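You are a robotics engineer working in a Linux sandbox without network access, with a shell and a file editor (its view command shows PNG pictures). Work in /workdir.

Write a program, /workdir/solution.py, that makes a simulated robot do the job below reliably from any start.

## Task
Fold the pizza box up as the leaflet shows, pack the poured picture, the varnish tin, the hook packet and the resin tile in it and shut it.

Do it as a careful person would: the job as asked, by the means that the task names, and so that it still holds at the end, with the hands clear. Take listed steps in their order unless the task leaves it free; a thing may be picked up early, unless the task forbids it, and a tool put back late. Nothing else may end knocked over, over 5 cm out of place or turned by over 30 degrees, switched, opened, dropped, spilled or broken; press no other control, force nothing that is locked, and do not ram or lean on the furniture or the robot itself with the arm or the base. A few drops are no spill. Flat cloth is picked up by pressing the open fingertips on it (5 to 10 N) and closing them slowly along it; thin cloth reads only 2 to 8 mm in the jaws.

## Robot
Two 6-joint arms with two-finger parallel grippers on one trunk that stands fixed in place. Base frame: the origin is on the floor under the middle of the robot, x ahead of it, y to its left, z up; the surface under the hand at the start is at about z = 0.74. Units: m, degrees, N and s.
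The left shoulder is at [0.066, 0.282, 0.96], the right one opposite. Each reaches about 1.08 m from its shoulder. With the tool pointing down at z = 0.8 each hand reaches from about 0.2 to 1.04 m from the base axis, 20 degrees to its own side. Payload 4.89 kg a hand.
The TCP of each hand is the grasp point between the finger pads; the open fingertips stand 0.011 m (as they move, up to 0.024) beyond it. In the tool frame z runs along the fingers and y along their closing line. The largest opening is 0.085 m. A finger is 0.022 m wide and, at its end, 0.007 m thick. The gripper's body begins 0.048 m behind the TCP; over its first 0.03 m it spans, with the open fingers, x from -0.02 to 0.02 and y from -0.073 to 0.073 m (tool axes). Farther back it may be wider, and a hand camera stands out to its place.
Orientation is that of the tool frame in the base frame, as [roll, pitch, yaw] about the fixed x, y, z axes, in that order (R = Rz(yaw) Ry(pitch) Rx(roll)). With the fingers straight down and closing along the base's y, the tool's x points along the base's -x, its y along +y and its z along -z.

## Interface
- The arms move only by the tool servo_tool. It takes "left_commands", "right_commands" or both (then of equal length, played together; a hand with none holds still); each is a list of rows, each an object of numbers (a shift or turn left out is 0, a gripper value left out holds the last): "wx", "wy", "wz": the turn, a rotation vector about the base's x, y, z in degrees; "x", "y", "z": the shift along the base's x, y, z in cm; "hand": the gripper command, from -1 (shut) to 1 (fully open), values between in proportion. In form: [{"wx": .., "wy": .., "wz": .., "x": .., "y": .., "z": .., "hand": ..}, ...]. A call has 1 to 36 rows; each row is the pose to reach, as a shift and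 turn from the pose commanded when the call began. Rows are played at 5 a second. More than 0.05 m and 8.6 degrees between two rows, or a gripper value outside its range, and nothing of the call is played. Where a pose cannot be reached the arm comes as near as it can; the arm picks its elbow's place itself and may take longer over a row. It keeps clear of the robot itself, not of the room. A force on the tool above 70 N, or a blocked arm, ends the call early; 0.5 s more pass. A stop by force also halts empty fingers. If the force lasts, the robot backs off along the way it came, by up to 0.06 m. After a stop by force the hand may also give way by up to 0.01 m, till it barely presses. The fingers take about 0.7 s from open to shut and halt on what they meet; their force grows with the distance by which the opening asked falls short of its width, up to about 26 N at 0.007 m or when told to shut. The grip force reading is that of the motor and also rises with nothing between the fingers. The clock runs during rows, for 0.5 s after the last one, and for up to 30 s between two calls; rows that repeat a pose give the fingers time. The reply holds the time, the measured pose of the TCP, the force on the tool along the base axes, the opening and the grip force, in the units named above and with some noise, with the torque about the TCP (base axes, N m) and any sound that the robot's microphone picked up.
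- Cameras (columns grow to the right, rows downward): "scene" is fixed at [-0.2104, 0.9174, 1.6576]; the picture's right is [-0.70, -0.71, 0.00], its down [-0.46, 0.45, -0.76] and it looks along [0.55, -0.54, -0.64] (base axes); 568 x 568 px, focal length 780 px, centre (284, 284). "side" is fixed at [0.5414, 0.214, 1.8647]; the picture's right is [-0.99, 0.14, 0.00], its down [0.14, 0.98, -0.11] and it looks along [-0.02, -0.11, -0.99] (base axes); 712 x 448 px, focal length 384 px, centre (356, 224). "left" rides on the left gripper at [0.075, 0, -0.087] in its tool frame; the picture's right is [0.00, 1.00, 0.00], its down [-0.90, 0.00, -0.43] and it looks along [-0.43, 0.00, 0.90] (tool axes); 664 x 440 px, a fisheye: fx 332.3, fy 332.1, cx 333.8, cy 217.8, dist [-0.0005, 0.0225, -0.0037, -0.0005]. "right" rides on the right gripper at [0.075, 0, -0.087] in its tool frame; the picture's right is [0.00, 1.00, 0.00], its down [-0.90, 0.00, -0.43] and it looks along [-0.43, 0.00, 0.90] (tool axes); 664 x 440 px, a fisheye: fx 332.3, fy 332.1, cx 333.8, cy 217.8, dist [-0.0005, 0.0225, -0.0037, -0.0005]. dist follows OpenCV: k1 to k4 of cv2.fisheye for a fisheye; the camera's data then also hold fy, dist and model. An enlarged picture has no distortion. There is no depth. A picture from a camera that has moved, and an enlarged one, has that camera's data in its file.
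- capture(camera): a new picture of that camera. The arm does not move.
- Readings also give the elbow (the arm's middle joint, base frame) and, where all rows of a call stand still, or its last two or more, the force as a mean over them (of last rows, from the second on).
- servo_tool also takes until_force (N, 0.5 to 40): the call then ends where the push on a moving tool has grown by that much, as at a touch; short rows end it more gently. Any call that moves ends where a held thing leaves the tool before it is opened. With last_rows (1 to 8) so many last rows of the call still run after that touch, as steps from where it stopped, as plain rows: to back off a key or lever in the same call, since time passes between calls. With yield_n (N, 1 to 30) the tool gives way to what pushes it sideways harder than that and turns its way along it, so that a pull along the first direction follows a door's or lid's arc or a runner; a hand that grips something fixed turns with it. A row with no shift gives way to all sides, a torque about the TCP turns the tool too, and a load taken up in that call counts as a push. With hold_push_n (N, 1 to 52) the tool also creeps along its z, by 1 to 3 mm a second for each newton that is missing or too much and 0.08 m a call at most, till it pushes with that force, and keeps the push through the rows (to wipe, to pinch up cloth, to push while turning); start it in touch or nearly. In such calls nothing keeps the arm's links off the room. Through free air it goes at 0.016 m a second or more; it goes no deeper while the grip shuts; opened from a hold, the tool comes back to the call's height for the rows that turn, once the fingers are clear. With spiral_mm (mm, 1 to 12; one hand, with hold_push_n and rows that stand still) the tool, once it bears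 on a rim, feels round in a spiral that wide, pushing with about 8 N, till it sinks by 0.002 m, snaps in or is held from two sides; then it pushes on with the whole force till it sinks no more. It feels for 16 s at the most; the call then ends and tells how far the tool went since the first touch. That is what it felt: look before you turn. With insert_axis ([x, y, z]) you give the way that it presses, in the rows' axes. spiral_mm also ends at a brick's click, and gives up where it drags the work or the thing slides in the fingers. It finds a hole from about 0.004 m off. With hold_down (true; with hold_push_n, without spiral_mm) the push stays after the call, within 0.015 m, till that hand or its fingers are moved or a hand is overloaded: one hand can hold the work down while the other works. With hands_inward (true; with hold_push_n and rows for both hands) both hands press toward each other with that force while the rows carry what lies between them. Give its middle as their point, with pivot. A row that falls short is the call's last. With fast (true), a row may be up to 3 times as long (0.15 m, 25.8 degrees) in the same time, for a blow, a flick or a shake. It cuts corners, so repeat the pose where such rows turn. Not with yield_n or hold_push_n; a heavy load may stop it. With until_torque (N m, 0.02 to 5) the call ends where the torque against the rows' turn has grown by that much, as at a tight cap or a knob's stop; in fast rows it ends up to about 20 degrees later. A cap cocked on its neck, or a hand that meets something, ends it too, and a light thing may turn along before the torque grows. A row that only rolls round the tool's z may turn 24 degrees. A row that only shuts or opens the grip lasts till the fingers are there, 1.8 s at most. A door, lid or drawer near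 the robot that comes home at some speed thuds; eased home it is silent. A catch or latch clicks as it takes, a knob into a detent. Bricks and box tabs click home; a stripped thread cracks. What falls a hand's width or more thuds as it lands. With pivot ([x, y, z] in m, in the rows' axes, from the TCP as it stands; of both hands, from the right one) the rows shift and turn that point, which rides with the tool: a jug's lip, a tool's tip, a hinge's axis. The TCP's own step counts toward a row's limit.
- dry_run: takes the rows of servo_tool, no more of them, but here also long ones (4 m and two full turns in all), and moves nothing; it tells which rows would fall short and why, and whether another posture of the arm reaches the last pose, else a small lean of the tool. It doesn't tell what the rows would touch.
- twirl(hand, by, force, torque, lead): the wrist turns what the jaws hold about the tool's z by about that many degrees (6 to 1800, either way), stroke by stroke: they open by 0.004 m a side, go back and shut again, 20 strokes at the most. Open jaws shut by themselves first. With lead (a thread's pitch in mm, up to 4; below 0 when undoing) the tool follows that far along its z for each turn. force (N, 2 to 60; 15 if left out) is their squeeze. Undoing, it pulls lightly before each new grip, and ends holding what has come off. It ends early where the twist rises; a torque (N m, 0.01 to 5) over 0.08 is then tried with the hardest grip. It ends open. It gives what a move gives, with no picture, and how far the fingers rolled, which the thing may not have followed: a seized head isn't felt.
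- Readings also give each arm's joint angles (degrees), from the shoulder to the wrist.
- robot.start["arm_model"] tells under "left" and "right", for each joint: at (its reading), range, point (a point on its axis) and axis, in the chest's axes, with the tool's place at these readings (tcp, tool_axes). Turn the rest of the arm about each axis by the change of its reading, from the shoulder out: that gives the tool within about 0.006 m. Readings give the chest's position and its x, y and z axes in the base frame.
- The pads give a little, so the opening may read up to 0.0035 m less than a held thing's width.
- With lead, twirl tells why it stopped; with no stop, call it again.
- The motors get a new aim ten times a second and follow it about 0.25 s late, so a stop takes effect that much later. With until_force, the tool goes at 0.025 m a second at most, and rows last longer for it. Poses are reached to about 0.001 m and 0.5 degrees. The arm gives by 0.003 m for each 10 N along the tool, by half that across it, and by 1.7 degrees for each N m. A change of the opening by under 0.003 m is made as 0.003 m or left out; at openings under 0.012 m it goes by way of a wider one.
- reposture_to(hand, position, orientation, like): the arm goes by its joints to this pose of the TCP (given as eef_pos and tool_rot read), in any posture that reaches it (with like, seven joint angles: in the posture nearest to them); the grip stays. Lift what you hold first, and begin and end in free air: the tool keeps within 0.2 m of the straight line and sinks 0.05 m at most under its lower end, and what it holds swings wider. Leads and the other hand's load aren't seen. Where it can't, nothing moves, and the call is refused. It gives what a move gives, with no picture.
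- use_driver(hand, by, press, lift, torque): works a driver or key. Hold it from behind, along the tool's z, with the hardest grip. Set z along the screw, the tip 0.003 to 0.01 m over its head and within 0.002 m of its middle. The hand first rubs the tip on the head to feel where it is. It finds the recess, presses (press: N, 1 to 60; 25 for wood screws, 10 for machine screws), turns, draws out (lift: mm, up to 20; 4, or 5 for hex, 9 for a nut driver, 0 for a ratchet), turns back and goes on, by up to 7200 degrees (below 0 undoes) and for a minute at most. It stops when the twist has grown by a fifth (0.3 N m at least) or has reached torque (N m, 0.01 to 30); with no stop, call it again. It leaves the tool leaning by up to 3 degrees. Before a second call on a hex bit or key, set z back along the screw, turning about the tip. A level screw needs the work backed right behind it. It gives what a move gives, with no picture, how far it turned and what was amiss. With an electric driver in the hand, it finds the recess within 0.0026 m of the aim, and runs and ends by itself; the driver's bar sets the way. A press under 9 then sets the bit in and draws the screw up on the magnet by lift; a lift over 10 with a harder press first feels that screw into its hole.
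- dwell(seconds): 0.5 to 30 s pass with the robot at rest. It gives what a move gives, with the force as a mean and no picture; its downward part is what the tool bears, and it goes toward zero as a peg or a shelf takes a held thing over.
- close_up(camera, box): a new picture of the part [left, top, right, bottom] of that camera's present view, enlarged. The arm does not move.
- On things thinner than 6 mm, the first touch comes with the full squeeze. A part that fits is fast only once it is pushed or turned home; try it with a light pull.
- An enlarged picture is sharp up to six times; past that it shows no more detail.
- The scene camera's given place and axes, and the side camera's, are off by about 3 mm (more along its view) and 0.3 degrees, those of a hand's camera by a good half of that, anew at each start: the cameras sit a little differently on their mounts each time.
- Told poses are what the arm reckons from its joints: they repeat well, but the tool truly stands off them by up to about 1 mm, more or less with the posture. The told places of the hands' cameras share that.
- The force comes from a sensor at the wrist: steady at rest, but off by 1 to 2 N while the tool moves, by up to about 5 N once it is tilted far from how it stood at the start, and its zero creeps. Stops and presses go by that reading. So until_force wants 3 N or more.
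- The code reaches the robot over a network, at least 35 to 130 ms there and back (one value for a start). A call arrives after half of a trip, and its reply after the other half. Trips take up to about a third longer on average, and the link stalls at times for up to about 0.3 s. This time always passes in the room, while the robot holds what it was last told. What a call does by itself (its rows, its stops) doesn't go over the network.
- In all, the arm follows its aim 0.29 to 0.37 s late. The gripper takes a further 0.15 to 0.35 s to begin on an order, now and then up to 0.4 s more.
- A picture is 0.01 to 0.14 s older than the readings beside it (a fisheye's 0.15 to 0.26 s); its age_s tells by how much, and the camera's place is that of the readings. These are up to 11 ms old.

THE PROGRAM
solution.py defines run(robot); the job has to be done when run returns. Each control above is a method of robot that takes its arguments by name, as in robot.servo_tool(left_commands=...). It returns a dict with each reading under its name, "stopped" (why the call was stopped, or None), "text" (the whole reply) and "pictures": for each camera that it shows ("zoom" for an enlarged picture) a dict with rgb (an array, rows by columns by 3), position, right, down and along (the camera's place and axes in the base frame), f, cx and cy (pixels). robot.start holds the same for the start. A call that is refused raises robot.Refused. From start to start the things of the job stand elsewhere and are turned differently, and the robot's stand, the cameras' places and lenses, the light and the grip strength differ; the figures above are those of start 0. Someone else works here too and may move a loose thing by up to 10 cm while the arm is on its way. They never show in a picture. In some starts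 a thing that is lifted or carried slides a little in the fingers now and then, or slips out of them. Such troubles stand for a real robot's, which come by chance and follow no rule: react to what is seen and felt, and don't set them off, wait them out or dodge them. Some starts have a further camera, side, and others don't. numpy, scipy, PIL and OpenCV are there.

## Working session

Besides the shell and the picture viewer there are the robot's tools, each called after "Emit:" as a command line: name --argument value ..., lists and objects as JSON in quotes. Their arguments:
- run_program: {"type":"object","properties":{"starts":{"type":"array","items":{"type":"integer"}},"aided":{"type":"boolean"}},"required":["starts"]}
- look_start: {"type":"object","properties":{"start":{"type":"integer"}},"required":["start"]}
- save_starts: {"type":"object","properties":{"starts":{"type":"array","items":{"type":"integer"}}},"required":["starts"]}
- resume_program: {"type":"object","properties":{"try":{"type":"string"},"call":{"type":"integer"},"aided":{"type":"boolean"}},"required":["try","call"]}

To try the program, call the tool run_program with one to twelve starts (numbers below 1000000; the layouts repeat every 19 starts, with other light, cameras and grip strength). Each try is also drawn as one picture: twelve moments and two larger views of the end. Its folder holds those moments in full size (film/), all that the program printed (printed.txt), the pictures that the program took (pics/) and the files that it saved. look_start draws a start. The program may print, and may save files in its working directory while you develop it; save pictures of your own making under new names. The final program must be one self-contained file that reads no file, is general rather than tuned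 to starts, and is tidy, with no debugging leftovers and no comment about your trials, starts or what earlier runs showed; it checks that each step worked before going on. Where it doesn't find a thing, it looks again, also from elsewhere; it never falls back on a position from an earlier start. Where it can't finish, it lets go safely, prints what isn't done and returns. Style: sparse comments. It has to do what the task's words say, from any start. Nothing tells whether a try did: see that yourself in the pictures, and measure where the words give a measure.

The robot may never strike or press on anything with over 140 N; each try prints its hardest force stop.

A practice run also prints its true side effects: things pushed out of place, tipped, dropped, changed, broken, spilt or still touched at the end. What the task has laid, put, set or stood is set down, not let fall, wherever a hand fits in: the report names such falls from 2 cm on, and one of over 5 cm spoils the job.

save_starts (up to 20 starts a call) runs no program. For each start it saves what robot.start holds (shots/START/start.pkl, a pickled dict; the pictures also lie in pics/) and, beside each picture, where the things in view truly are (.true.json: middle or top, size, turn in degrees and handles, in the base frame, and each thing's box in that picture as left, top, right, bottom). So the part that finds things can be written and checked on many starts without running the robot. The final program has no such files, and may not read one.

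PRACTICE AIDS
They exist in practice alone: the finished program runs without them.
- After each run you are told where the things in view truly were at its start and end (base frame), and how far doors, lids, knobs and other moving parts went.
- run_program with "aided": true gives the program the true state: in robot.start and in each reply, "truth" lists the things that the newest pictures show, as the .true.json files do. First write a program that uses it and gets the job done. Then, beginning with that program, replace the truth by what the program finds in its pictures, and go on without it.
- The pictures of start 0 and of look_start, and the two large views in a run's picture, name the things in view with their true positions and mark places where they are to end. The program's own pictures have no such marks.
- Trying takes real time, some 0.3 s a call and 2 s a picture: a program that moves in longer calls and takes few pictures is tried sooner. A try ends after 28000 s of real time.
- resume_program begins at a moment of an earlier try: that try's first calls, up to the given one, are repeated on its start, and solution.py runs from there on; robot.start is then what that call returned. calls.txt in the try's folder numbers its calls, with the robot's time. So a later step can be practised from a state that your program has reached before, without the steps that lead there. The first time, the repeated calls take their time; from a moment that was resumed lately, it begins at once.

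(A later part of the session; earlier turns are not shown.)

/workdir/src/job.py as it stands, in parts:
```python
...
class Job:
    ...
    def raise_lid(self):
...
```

```bash
cd /workdir
sed -n 1,22p runs/035_start23/log.txt | cut -c1-330; echo; sed -n '/== raise_lid/,/== pack/p' runs/035_start21/log.txt | cut -c1-330; echo; sed -n 1,22p runs/035_start32/log.txt | cut -c1-250; echo; grep -B6 -A14 "663 lost" runs/035_start28/log.txt | cut -c1-200; grep -B4 -A7 "567 lost" runs/035_start34/log.txt | cut -c1-200; for s in 21 34 28; do grep -E "pinched|seated| low " -A0 runs/035_start$s/log.txt | cut -c1-170; done
```

```text
edge 0.43 box [ 0.666 -0.006  0.74 ] 107.60463333666401
8 seen   box[0 0]y-1 
== make_room
  item tin ('[98 418 9]', 33, 0)
  item tin ('[98 418 9]', 33, 0)
19 gripped tin L[98 418 25]f[0 0 2]w45  box[0 0]y-1 
  held tin ('[1 1 15]', 0) w45
27 down L[107 455 25]f[-0 0 2]w45  box[0 0]y-1 ['stopped in row 13 (left hand): the force on the tool changed by as much as was asked; the commanded pose now lies on the']
  item tin ('[106 456 9]', 12, 0)
== draw_blank
37 notch F[103 -166 24]f[-1 0 3]w0 L[95 340 23]f[-1 0 4]w0  box[0 0]y-1 
42 drawn F[-102 -142 24]f[3 -1 6]w0 L[44 342 24]f[1 2 4]w0  box[-147 40]y-18 
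46 seen   box[-2 -6]y0 
== fold_sides
56 hold L[0 65 24]f[-3 1 49]w42  box[0 0]y0 
60 seen L[0 65 24]f[-4 2 49]w42  box[0 0]y-1 
66 under F[-114 -52 27]f[-2 -1 -2]w40 L[3 66 26]f[1 1 4]w39 bw=1 ls=10 rbe=1 box[8 1]y1t1 ['stopped in row 15 (left hand): the force on the tool passed its limit at 70 N (the readings are from after the stop); th']
70 over F[-36 -50 27]f[-3 -2 13]w41 L[3 66 25]f[1 1 3]w39 rbe=1 box[46 16]y12 
83 seen L[4 66 25]f[1 1 4]w39 ls=10 rbe=1 box[46 16]y12 
87 ASTRAY [-0 -0 2] F[127 -50 34]f[0 0 1]w40 L[-31 57 25]f[1 1 4]w39 ls=10 rbe=1 box[-1 0]y0 
93 pried F[103 -50 48]f[-1 -0 -0]w40 L[-32 57 25]f[-0 1 5]w39 ls=10 rbe=1 rs=1 box[-8 2]y-1 
98 under F[102 -50 49]f[-1 0 -0]w40 L[-32 57 25]f[-1 1 5]w39 ls=10 rbe=1 rs=1 box[-18 4]y-3 

== raise_lid
450 seen  llw=97 lf=56 box[-1 0]y-0 
455 brace F[0 -106 74]f[-1 2 13]w0 llw=97 lf=56 box[0 0]y-0 
463 flap gripped F[0 -105 74]f[-2 1 15]w0 L[0 349 39]f[-0 -2 1]w3 llw=97 lf=59 rlw=95 box[0 0]y-0 
467 lid up F[1 -105 74]f[-1 2 14]w0 L[-2 110 260]f[5 0 2]w3 llw=97 lid=18 lf=52 rlw=95 box[0 0]y-0t1 ['right hand out of reach, approached as far as the arm can: row 13 (row 13: joint 3 at its end (1 is at the shoulder); sh']
479 lid free F[1 -107 73]f[1 -0 9]w0 lid=2 lf=56 rlw=95 box[1 8]y1t14 
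481 ASTRAY [-0 -36 -1] F[1 -107 73]f[1 0 10]w0 lf=56 box[1 8]y1t14 
486 seen  lf=56 box[1 11]y1 
== pack

edge 0.53 box [0.809 0.136 0.74 ] -92.1016543276713
9 seen   box[0 0]y0 
== make_room
  item picture ('[153 -245 8]', -75, 0)
  item picture ('[153 -245 8]', -75, 0)
22 gripped picture F[153 -245 24]f[-0 0 1]w50  box[0 0]y0 
25 lost F[82 -280 56]f[-0 -0 0]w42  box[0 0]y0 ['stopped in row 7 (left hand): the held thing left the tool; the commanded pose is now the measured one']
  item picture ('[109 -266 8]', -49, 0)
  item tin ('[-197 117 9]', -113, 0)
  item tin ('[-171 205 9]', -115, 0)
  item tin ('[-171 205 9]', -115, 0)
41 gripped tin F[-170 205 25]f[-0 -0 0]w46  box[0 0]y0 
  held tin ('[-0 1 16]', 0) w46
48 down F[-155 241 25]f[0 -1 1]w46  box[0 0]y0 ['stopped in row 13 (left hand): the force on the tool changed by as much as was asked; the commanded pose now lies on the']
52 ASTRAY [-85 220 -64] F[-155 241 57]f[0 0 -0]w54  box[0 0]y0 ['left hand out of reach, approached as far as the arm can: row 1 (row 1: the arm would meet the other arm; short by 0.025']
  item tin ('[-155 241 9]', -112, 0)
55 ASTRAY [140 -4 30] F[-155 241 57]f[0 0 -0]w85  box[0 0]y0 ['right hand out of reach, approached as far as the arm can: row 2 (row 2: the arm would meet the other arm; short by 0.03']
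  item tin ('[-155 241 9]', -112, 0)
57 ASTRAY [140 -4 100] F[-155 241 57]f[-0 0 -0]w85  box[0 0]y0 ['right hand out of reach, approached as far as the arm can: row 2 (row 2: the arm would meet the other arm; short by 0.01']
  item tin ('[-155 241 9]', -112, 0)
63 gripped tin F[-155 241 57]f[0 0 -0]w85  box[0 0]y0 
  item tin ('[-155 241 9]', -112, 0)

629 down L[2 -20 26]f[1 1 -0]w58 bw=31 box[0 0]y0 ['stopped in row 23 (right hand): the force on the tool changed by as much as was asked; the commanded pose now lies on th']
634 seen  bw=31 box[0 0]y0 
  item hooks ('[2 -20 12]', 0, 0)
  item tile ('[16 474 8]', 1, 0)
  item tile ('[16 474 8]', 1, 0)
655 gripped tile L[16 474 25]f[0 1 -0]w42 bw=31 lid=4 box[0 0]y0 
663 lost L[180 36 92]f[1 1 0]w34 bw=31 lid=4 box[0 0]y0 ['stopped in row 16 (right hand): the held thing left the tool; the commanded pose is now the measured one']
  item tile ('[175 96 8]', 89, 0)
  item tile ('[175 96 8]', 89, 0)
685 gripped tile L[175 97 25]f[-0 0 -0]w42 bw=31 lid=4 box[-72 -163]y29 
  held tile ('[-0 1 17]', 0) w42
697 down L[50 -24 25]f[-1 0 1]w42  box[-215 -204]y77t165 ['stopped in row 23 (right hand): the force on the tool changed by as much as was asked; the commanded pose now lies on th']
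703 seen   box[-215 -204]y77t165 
  item tile ('[-116 298 8]', 13, 0)
== shut
707 ASTRAY [-6 -4 -1]   box[0 0]y0t165 ['right hand out of reach, approached as far as the arm can: row 14 (row 14: joint 3 at its end (1 is at the shoulder); sh']
711 seen   box[-0 -1]y0t165 
714 ASTRAY [48 -11 59]   box[0 0]y0t165 ["left hand out of reach, approached as far as the arm can: row 5 (row 5: the arm would meet the robot's body; short by 0."]
716 brace   box[0 0]y0t165 ["left hand out of reach, approached as far as the arm can: row 2 (row 2: the arm would meet the robot's body; short by 0."]
718 ASTRAY [44 33 215]   box[0 0]y0t165 ['right hand out of reach, approached as far as the arm can: row 2 (row 2: joint 3 at its end (1 is at the shoulder); shor']
723 135   box[0 0]y0t165 
  item tin ('[-49 -24 12]', 105, 0)
  item hooks ('[238 446 9]', 1, 0)
  item hooks ('[238 446 9]', 1, 0)
558 gripped hooks L[237 447 23]f[1 -1 2]w59 lid=2 box[0 0]y0 
567 lost L[179 0 90]f[-1 1 0]w52 bw=30 box[0 0]y0 ['stopped in row 18 (right hand): the held thing left the tool; the commanded pose is now the measured one']
  item hooks ('[178 -5 9]', 90, 0)
  item hooks ('[178 -5 9]', 90, 0)
588 gripped hooks L[178 -5 22]f[-0 -1 -0]w59 bw=30 box[0 0]y0 
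  held hooks ('[-0 0 13]', 0) w59
600 down L[1 -19 25]f[0 -0 0]w59 bw=30 box[0 0]y0 ['stopped in row 23 (right hand): the force on the tool changed by as much as was asked; the commanded pose now lies on th']
605 seen  bw=30 box[0 0]y0 
  item hooks ('[1 -19 12]', 0, 0)
310 low F[0 -81 26]f[-0 3 3]w37 L[-1 56 25]f[-2 1 35]w42 fw=90 iw=47 lfe=90 ls=90 rfe=90 rs=90 wt=98 box[0 0]y0 
320 pinched F[-1 -93 27]f[-1 0 7]w9 L[0 55 25]f[-0 -1 3]w40 fw=90 iw=99 lfe=90 ls=90 rfe=90 rs=90 wt=82 box[2 -0]y0 ['heard: click, click']
--
331 seated F[-1 -89 74]f[-4 1 21]w0 L[-2 55 25]f[0 -1 2]w40 fw=89 iw=86 lfe=90 ls=90 rfe=90 rs=90 wt=93 box[0 0]y0 
303 low F[-1 -80 26]f[-2 2 3]w36 L[1 55 24]f[-2 3 35]w42 fw=90 iw=47 lfe=90 ls=90 rfe=90 rs=90 wt=98 box[0 0]y0 
313 pinched F[-1 -94 27]f[-0 -2 0]w9 L[1 54 24]f[-1 1 34]w42 fw=90 iw=100 lfe=90 ls=90 rfe=90 rs=90 wt=81 box[-0 -1]y0 ['heard: click, click']
--
323 seated F[-1 -90 75]f[-7 1 19]w0 L[1 55 24]f[-1 0 34]w42 fw=90 iw=88 lfe=90 ls=90 rfe=90 rs=90 wt=91 box[0 0]y0 
342 low F[0 -80 26]f[-1 2 2]w36 L[-1 55 24]f[-2 2 34]w42 fw=90 iw=47 lfe=90 ls=90 rfe=90 rs=90 wt=98 box[0 0]y0 
355 pinched F[0 -93 28]f[1 -2 3]w9 L[-1 55 24]f[-2 2 34]w42 fw=90 iw=100 lfe=90 ls=90 rfe=90 rs=90 wt=81 box[0 0]y0 
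--
365 seated F[0 -88 75]f[-4 -0 19]w0 L[-1 55 24]f[-1 1 33]w42 fw=90 iw=85 lfe=90 ls=90 rfe=90 rs=90 wt=94 box[0 0]y0 
```

```bash
cd /workdir && ls && wc -l src/*.py
```

```text
L
__pycache__
ds.py
geo.py
layouts.pkl
mk.sh
mont.py
old
pics
runs
shots
solution.py
src
start0
tab.py
top.py
top2.py
util.py
v
  138 src/aid.py
  140 src/core.py
  531 src/job.py
    3 src/x.py
  812 total
```

```bash
cd /workdir && cat src/core.py && cat mk.sh && cat L && cat ds.py
```

```text
import re

import numpy as np
import cv2
from scipy.spatial.transform import Rotation as Rot, Slerp

HANDS = ('left', 'right')
UP = np.array([0.0, 0.0, 1.0])


def unit(v):
    v = np.asarray(v, float)
    return v / np.linalg.norm(v)


def rot(axis, deg):
    return Rot.from_rotvec(unit(axis) * np.radians(deg)).as_matrix()


def tool(z, x):
    """Tool axes with the fingers along z and the camera on the side of x."""
    z = unit(z)
    x = unit(np.asarray(x, float) - z * np.dot(x, z))
    return np.column_stack([x, np.cross(z, x), z])


def angle_between(Ra, Rb):
    return np.degrees(Rot.from_matrix(Rb @ Ra.T).magnitude())


class Arms:
    def __init__(self, robot):
        self.robot = robot
        self.last = robot.start
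        self.p, self.R, self.g = {}, {}, {}
        for h in HANDS:
            self.sync(h)
            self.g[h] = min(self.last[h + '_grip_width'], 0.085)

    def pos(self, h):
        return np.array(self.last[h + '_eef_pos'])

    def ori(self, h):
        return Rot.from_euler('xyz', self.last[h + '_tool_rot'], degrees=True).as_matrix()

    def force(self, h):
        return np.array(self.last[h + '_force'])

    def width(self, h):
        return self.last[h + '_grip_width']

    def sync(self, h):
        self.p[h], self.R[h] = self.pos(h), self.ori(h)

    def row(self, h, p, R, g):
        d = (p - self.p[h]) * 100
        w = Rot.from_matrix(R @ self.R[h].T).as_rotvec(degrees=True)
        r = dict(x=d[0], y=d[1], z=d[2], wx=w[0], wy=w[1], wz=w[2])
        if g is not None:
            r['hand'] = np.clip(g / 0.0425 - 1, -1, 1)
        return {k: float(v) for k, v in r.items()}

    def play(self, paths, carrying=False, **kw):
        """paths: {hand: [(position, axes, opening or None), ...]}, all of one length."""
        n = len(next(iter(paths.values())))
        i = 0
        while i < n:
            j = min(i + 36, n)
            for h, path in paths.items():
                while j > i + 1 and any(angle_between(self.R[h], q[1]) > 170 for q in path[i:j]):
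                    j -= 1
            args = {h + '_commands': [self.row(h, *q) for q in path[i:j]] for h, path in paths.items()}
            self.last = self.robot.servo_tool(**args, **kw)
            for h, path in paths.items():
                self.p[h], self.R[h] = path[j - 1][0].copy(), path[j - 1][1].copy()
                for q in path[i:j]:
                    if q[2] is not None:
                        self.g[h] = q[2]
            stop = self.last['stopped']
            if stop:
                for h in paths:
                    self.sync(h)
                row = re.search(r'row (\d+)', stop)
                if carrying or 'left the tool' not in stop or not row:
                    return stop
                j = i + max(1, min(int(row.group(1)), j - i))
                rest = {h: path[min(j, n - 1)] for h, path in paths.items()}
                if self.move(carrying=True, **rest, **kw):
                    return self.last['stopped']
            i = j
        return None

    def move(self, step=0.04, turn=8.0, rest=0, **kw):
        """left=, right=: a waypoint (position, axes, opening) or a list of them; None keeps the value."""
        ways = {}
        for h in HANDS:
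            w = kw.pop(h, None)
            if w is None:
                continue
            p, R, pts = self.p[h], self.R[h], []
            for q in (w if isinstance(w, list) else [w]):
                q = tuple(q) + (None,) * (3 - len(q))
                p = p if q[0] is None else np.asarray(q[0], float)
                R = R if q[1] is None else q[1]
                pts.append((p, R, q[2]))
            ways[h] = pts
        legs = max(len(w) for w in ways.values())
        paths = {h: [] for h in ways}
        at = {h: (self.p[h], self.R[h], self.g[h]) for h in ways}
        for k in range(legs):
            to = {h: w[min(k, len(w) - 1)] for h, w in ways.items()}
            n = max(max(np.linalg.norm(to[h][0] - at[h][0]) / step, angle_between(at[h][1], to[h][1]) / turn) for h in ways)
            n = max(1, int(np.ceil(n - 1e-6)))
            for h in ways:
                (p0, R0, g0), (p1, R1, g1) = at[h], to[h]
                w = Rot.from_matrix(R1 @ R0.T).as_rotvec()
                for t in np.arange(1, n + 1) / n:
                    g = None if g1 is None else g0 + (g1 - g0) * t
                    paths[h].append((p0 + (p1 - p0) * t, Rot.from_rotvec(w * t).as_matrix() @ R0, g))
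                at[h] = (p1, R1, g0 if g1 is None else g1)
        for h in paths:
            paths[h] += [paths[h][-1]] * rest
        return self.play(paths, **kw)

    def grip(self, **widths):
        return self.play({h: [(self.p[h], self.R[h], g)] for h, g in widths.items()})


def project(cam, P):
    d = np.asarray(P, float) - cam['position']
    x, y, z = d @ cam['right'], d @ cam['down'], d @ cam['along']
    if cam.get('model') == 'fisheye':
        r = np.maximum(np.hypot(x, y), 1e-9)
        t = np.arctan2(r, z)
        k = cam['dist']
        s = t * (1 + k[0] * t**2 + k[1] * t**4 + k[2] * t**6 + k[3] * t**8) / r
        s = np.where(t < 1.35, s, 1e5)
    else:
        s = np.where(z > 1e-3, 1 / np.maximum(z, 1e-3), 1e5)
    return np.stack([cam['cx'] + cam['f'] * x * s, cam['cy'] + cam.get('fy', cam['f']) * y * s], -1)
#!/bin/bash
cd /workdir; cat src/core.py src/job.py src/aid.py "$@" > solution.py; python3 -m py_compile solution.py
#!/bin/bash
# L [start] [from-stage] [to-stage] [run]: log of the newest run
r=${4:-$(ls /workdir/runs | tail -1 | cut -c1-3)}
for d in /workdir/runs/${r}_start${1:-*}; do echo "#### $d"; sed -n "/== ${2:-make}/,/== ${3:-XXX}/p" $d/log.txt | cut -c1-${W:-200}; done
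import pickle,cv2,glob,numpy as np
def load(run,decode=True):
    out=[]
    with open(run+'/data.pkl','rb') as f:
        while True:
            try: d=pickle.load(f)
            except EOFError: break
            out+= d if isinstance(d,list) else [d]
    for e in out:
        if decode: e['cam']['rgb']=cv2.imdecode(e['cam']['rgb'],cv2.IMREAD_COLOR)
        if isinstance(e['truth'],list): e['truth']={t['name'].replace('pizza box ',''):t for t in e['truth']}
    return out
def save(im,name='m.jpg'): cv2.imwrite('/workdir/v/'+name,np.ascontiguousarray(im[...,::-1]),[cv2.IMWRITE_JPEG_QUALITY,88])
def grid(ims,cols,w=498,labels=None):
    ims=[cv2.resize(i,(w,int(round(i.shape[0]*w/i.shape[1]))),interpolation=cv2.INTER_AREA) for i in ims]
    for i,l in zip(ims,labels or []): cv2.putText(i,str(l),(5,18),0,0.55,(255,0,0),2)
    ims+=[ims[0]*0]*(-len(ims)%cols)
    return np.vstack([np.hstack(ims[i:i+cols]) for i in range(0,len(ims),cols)])
```

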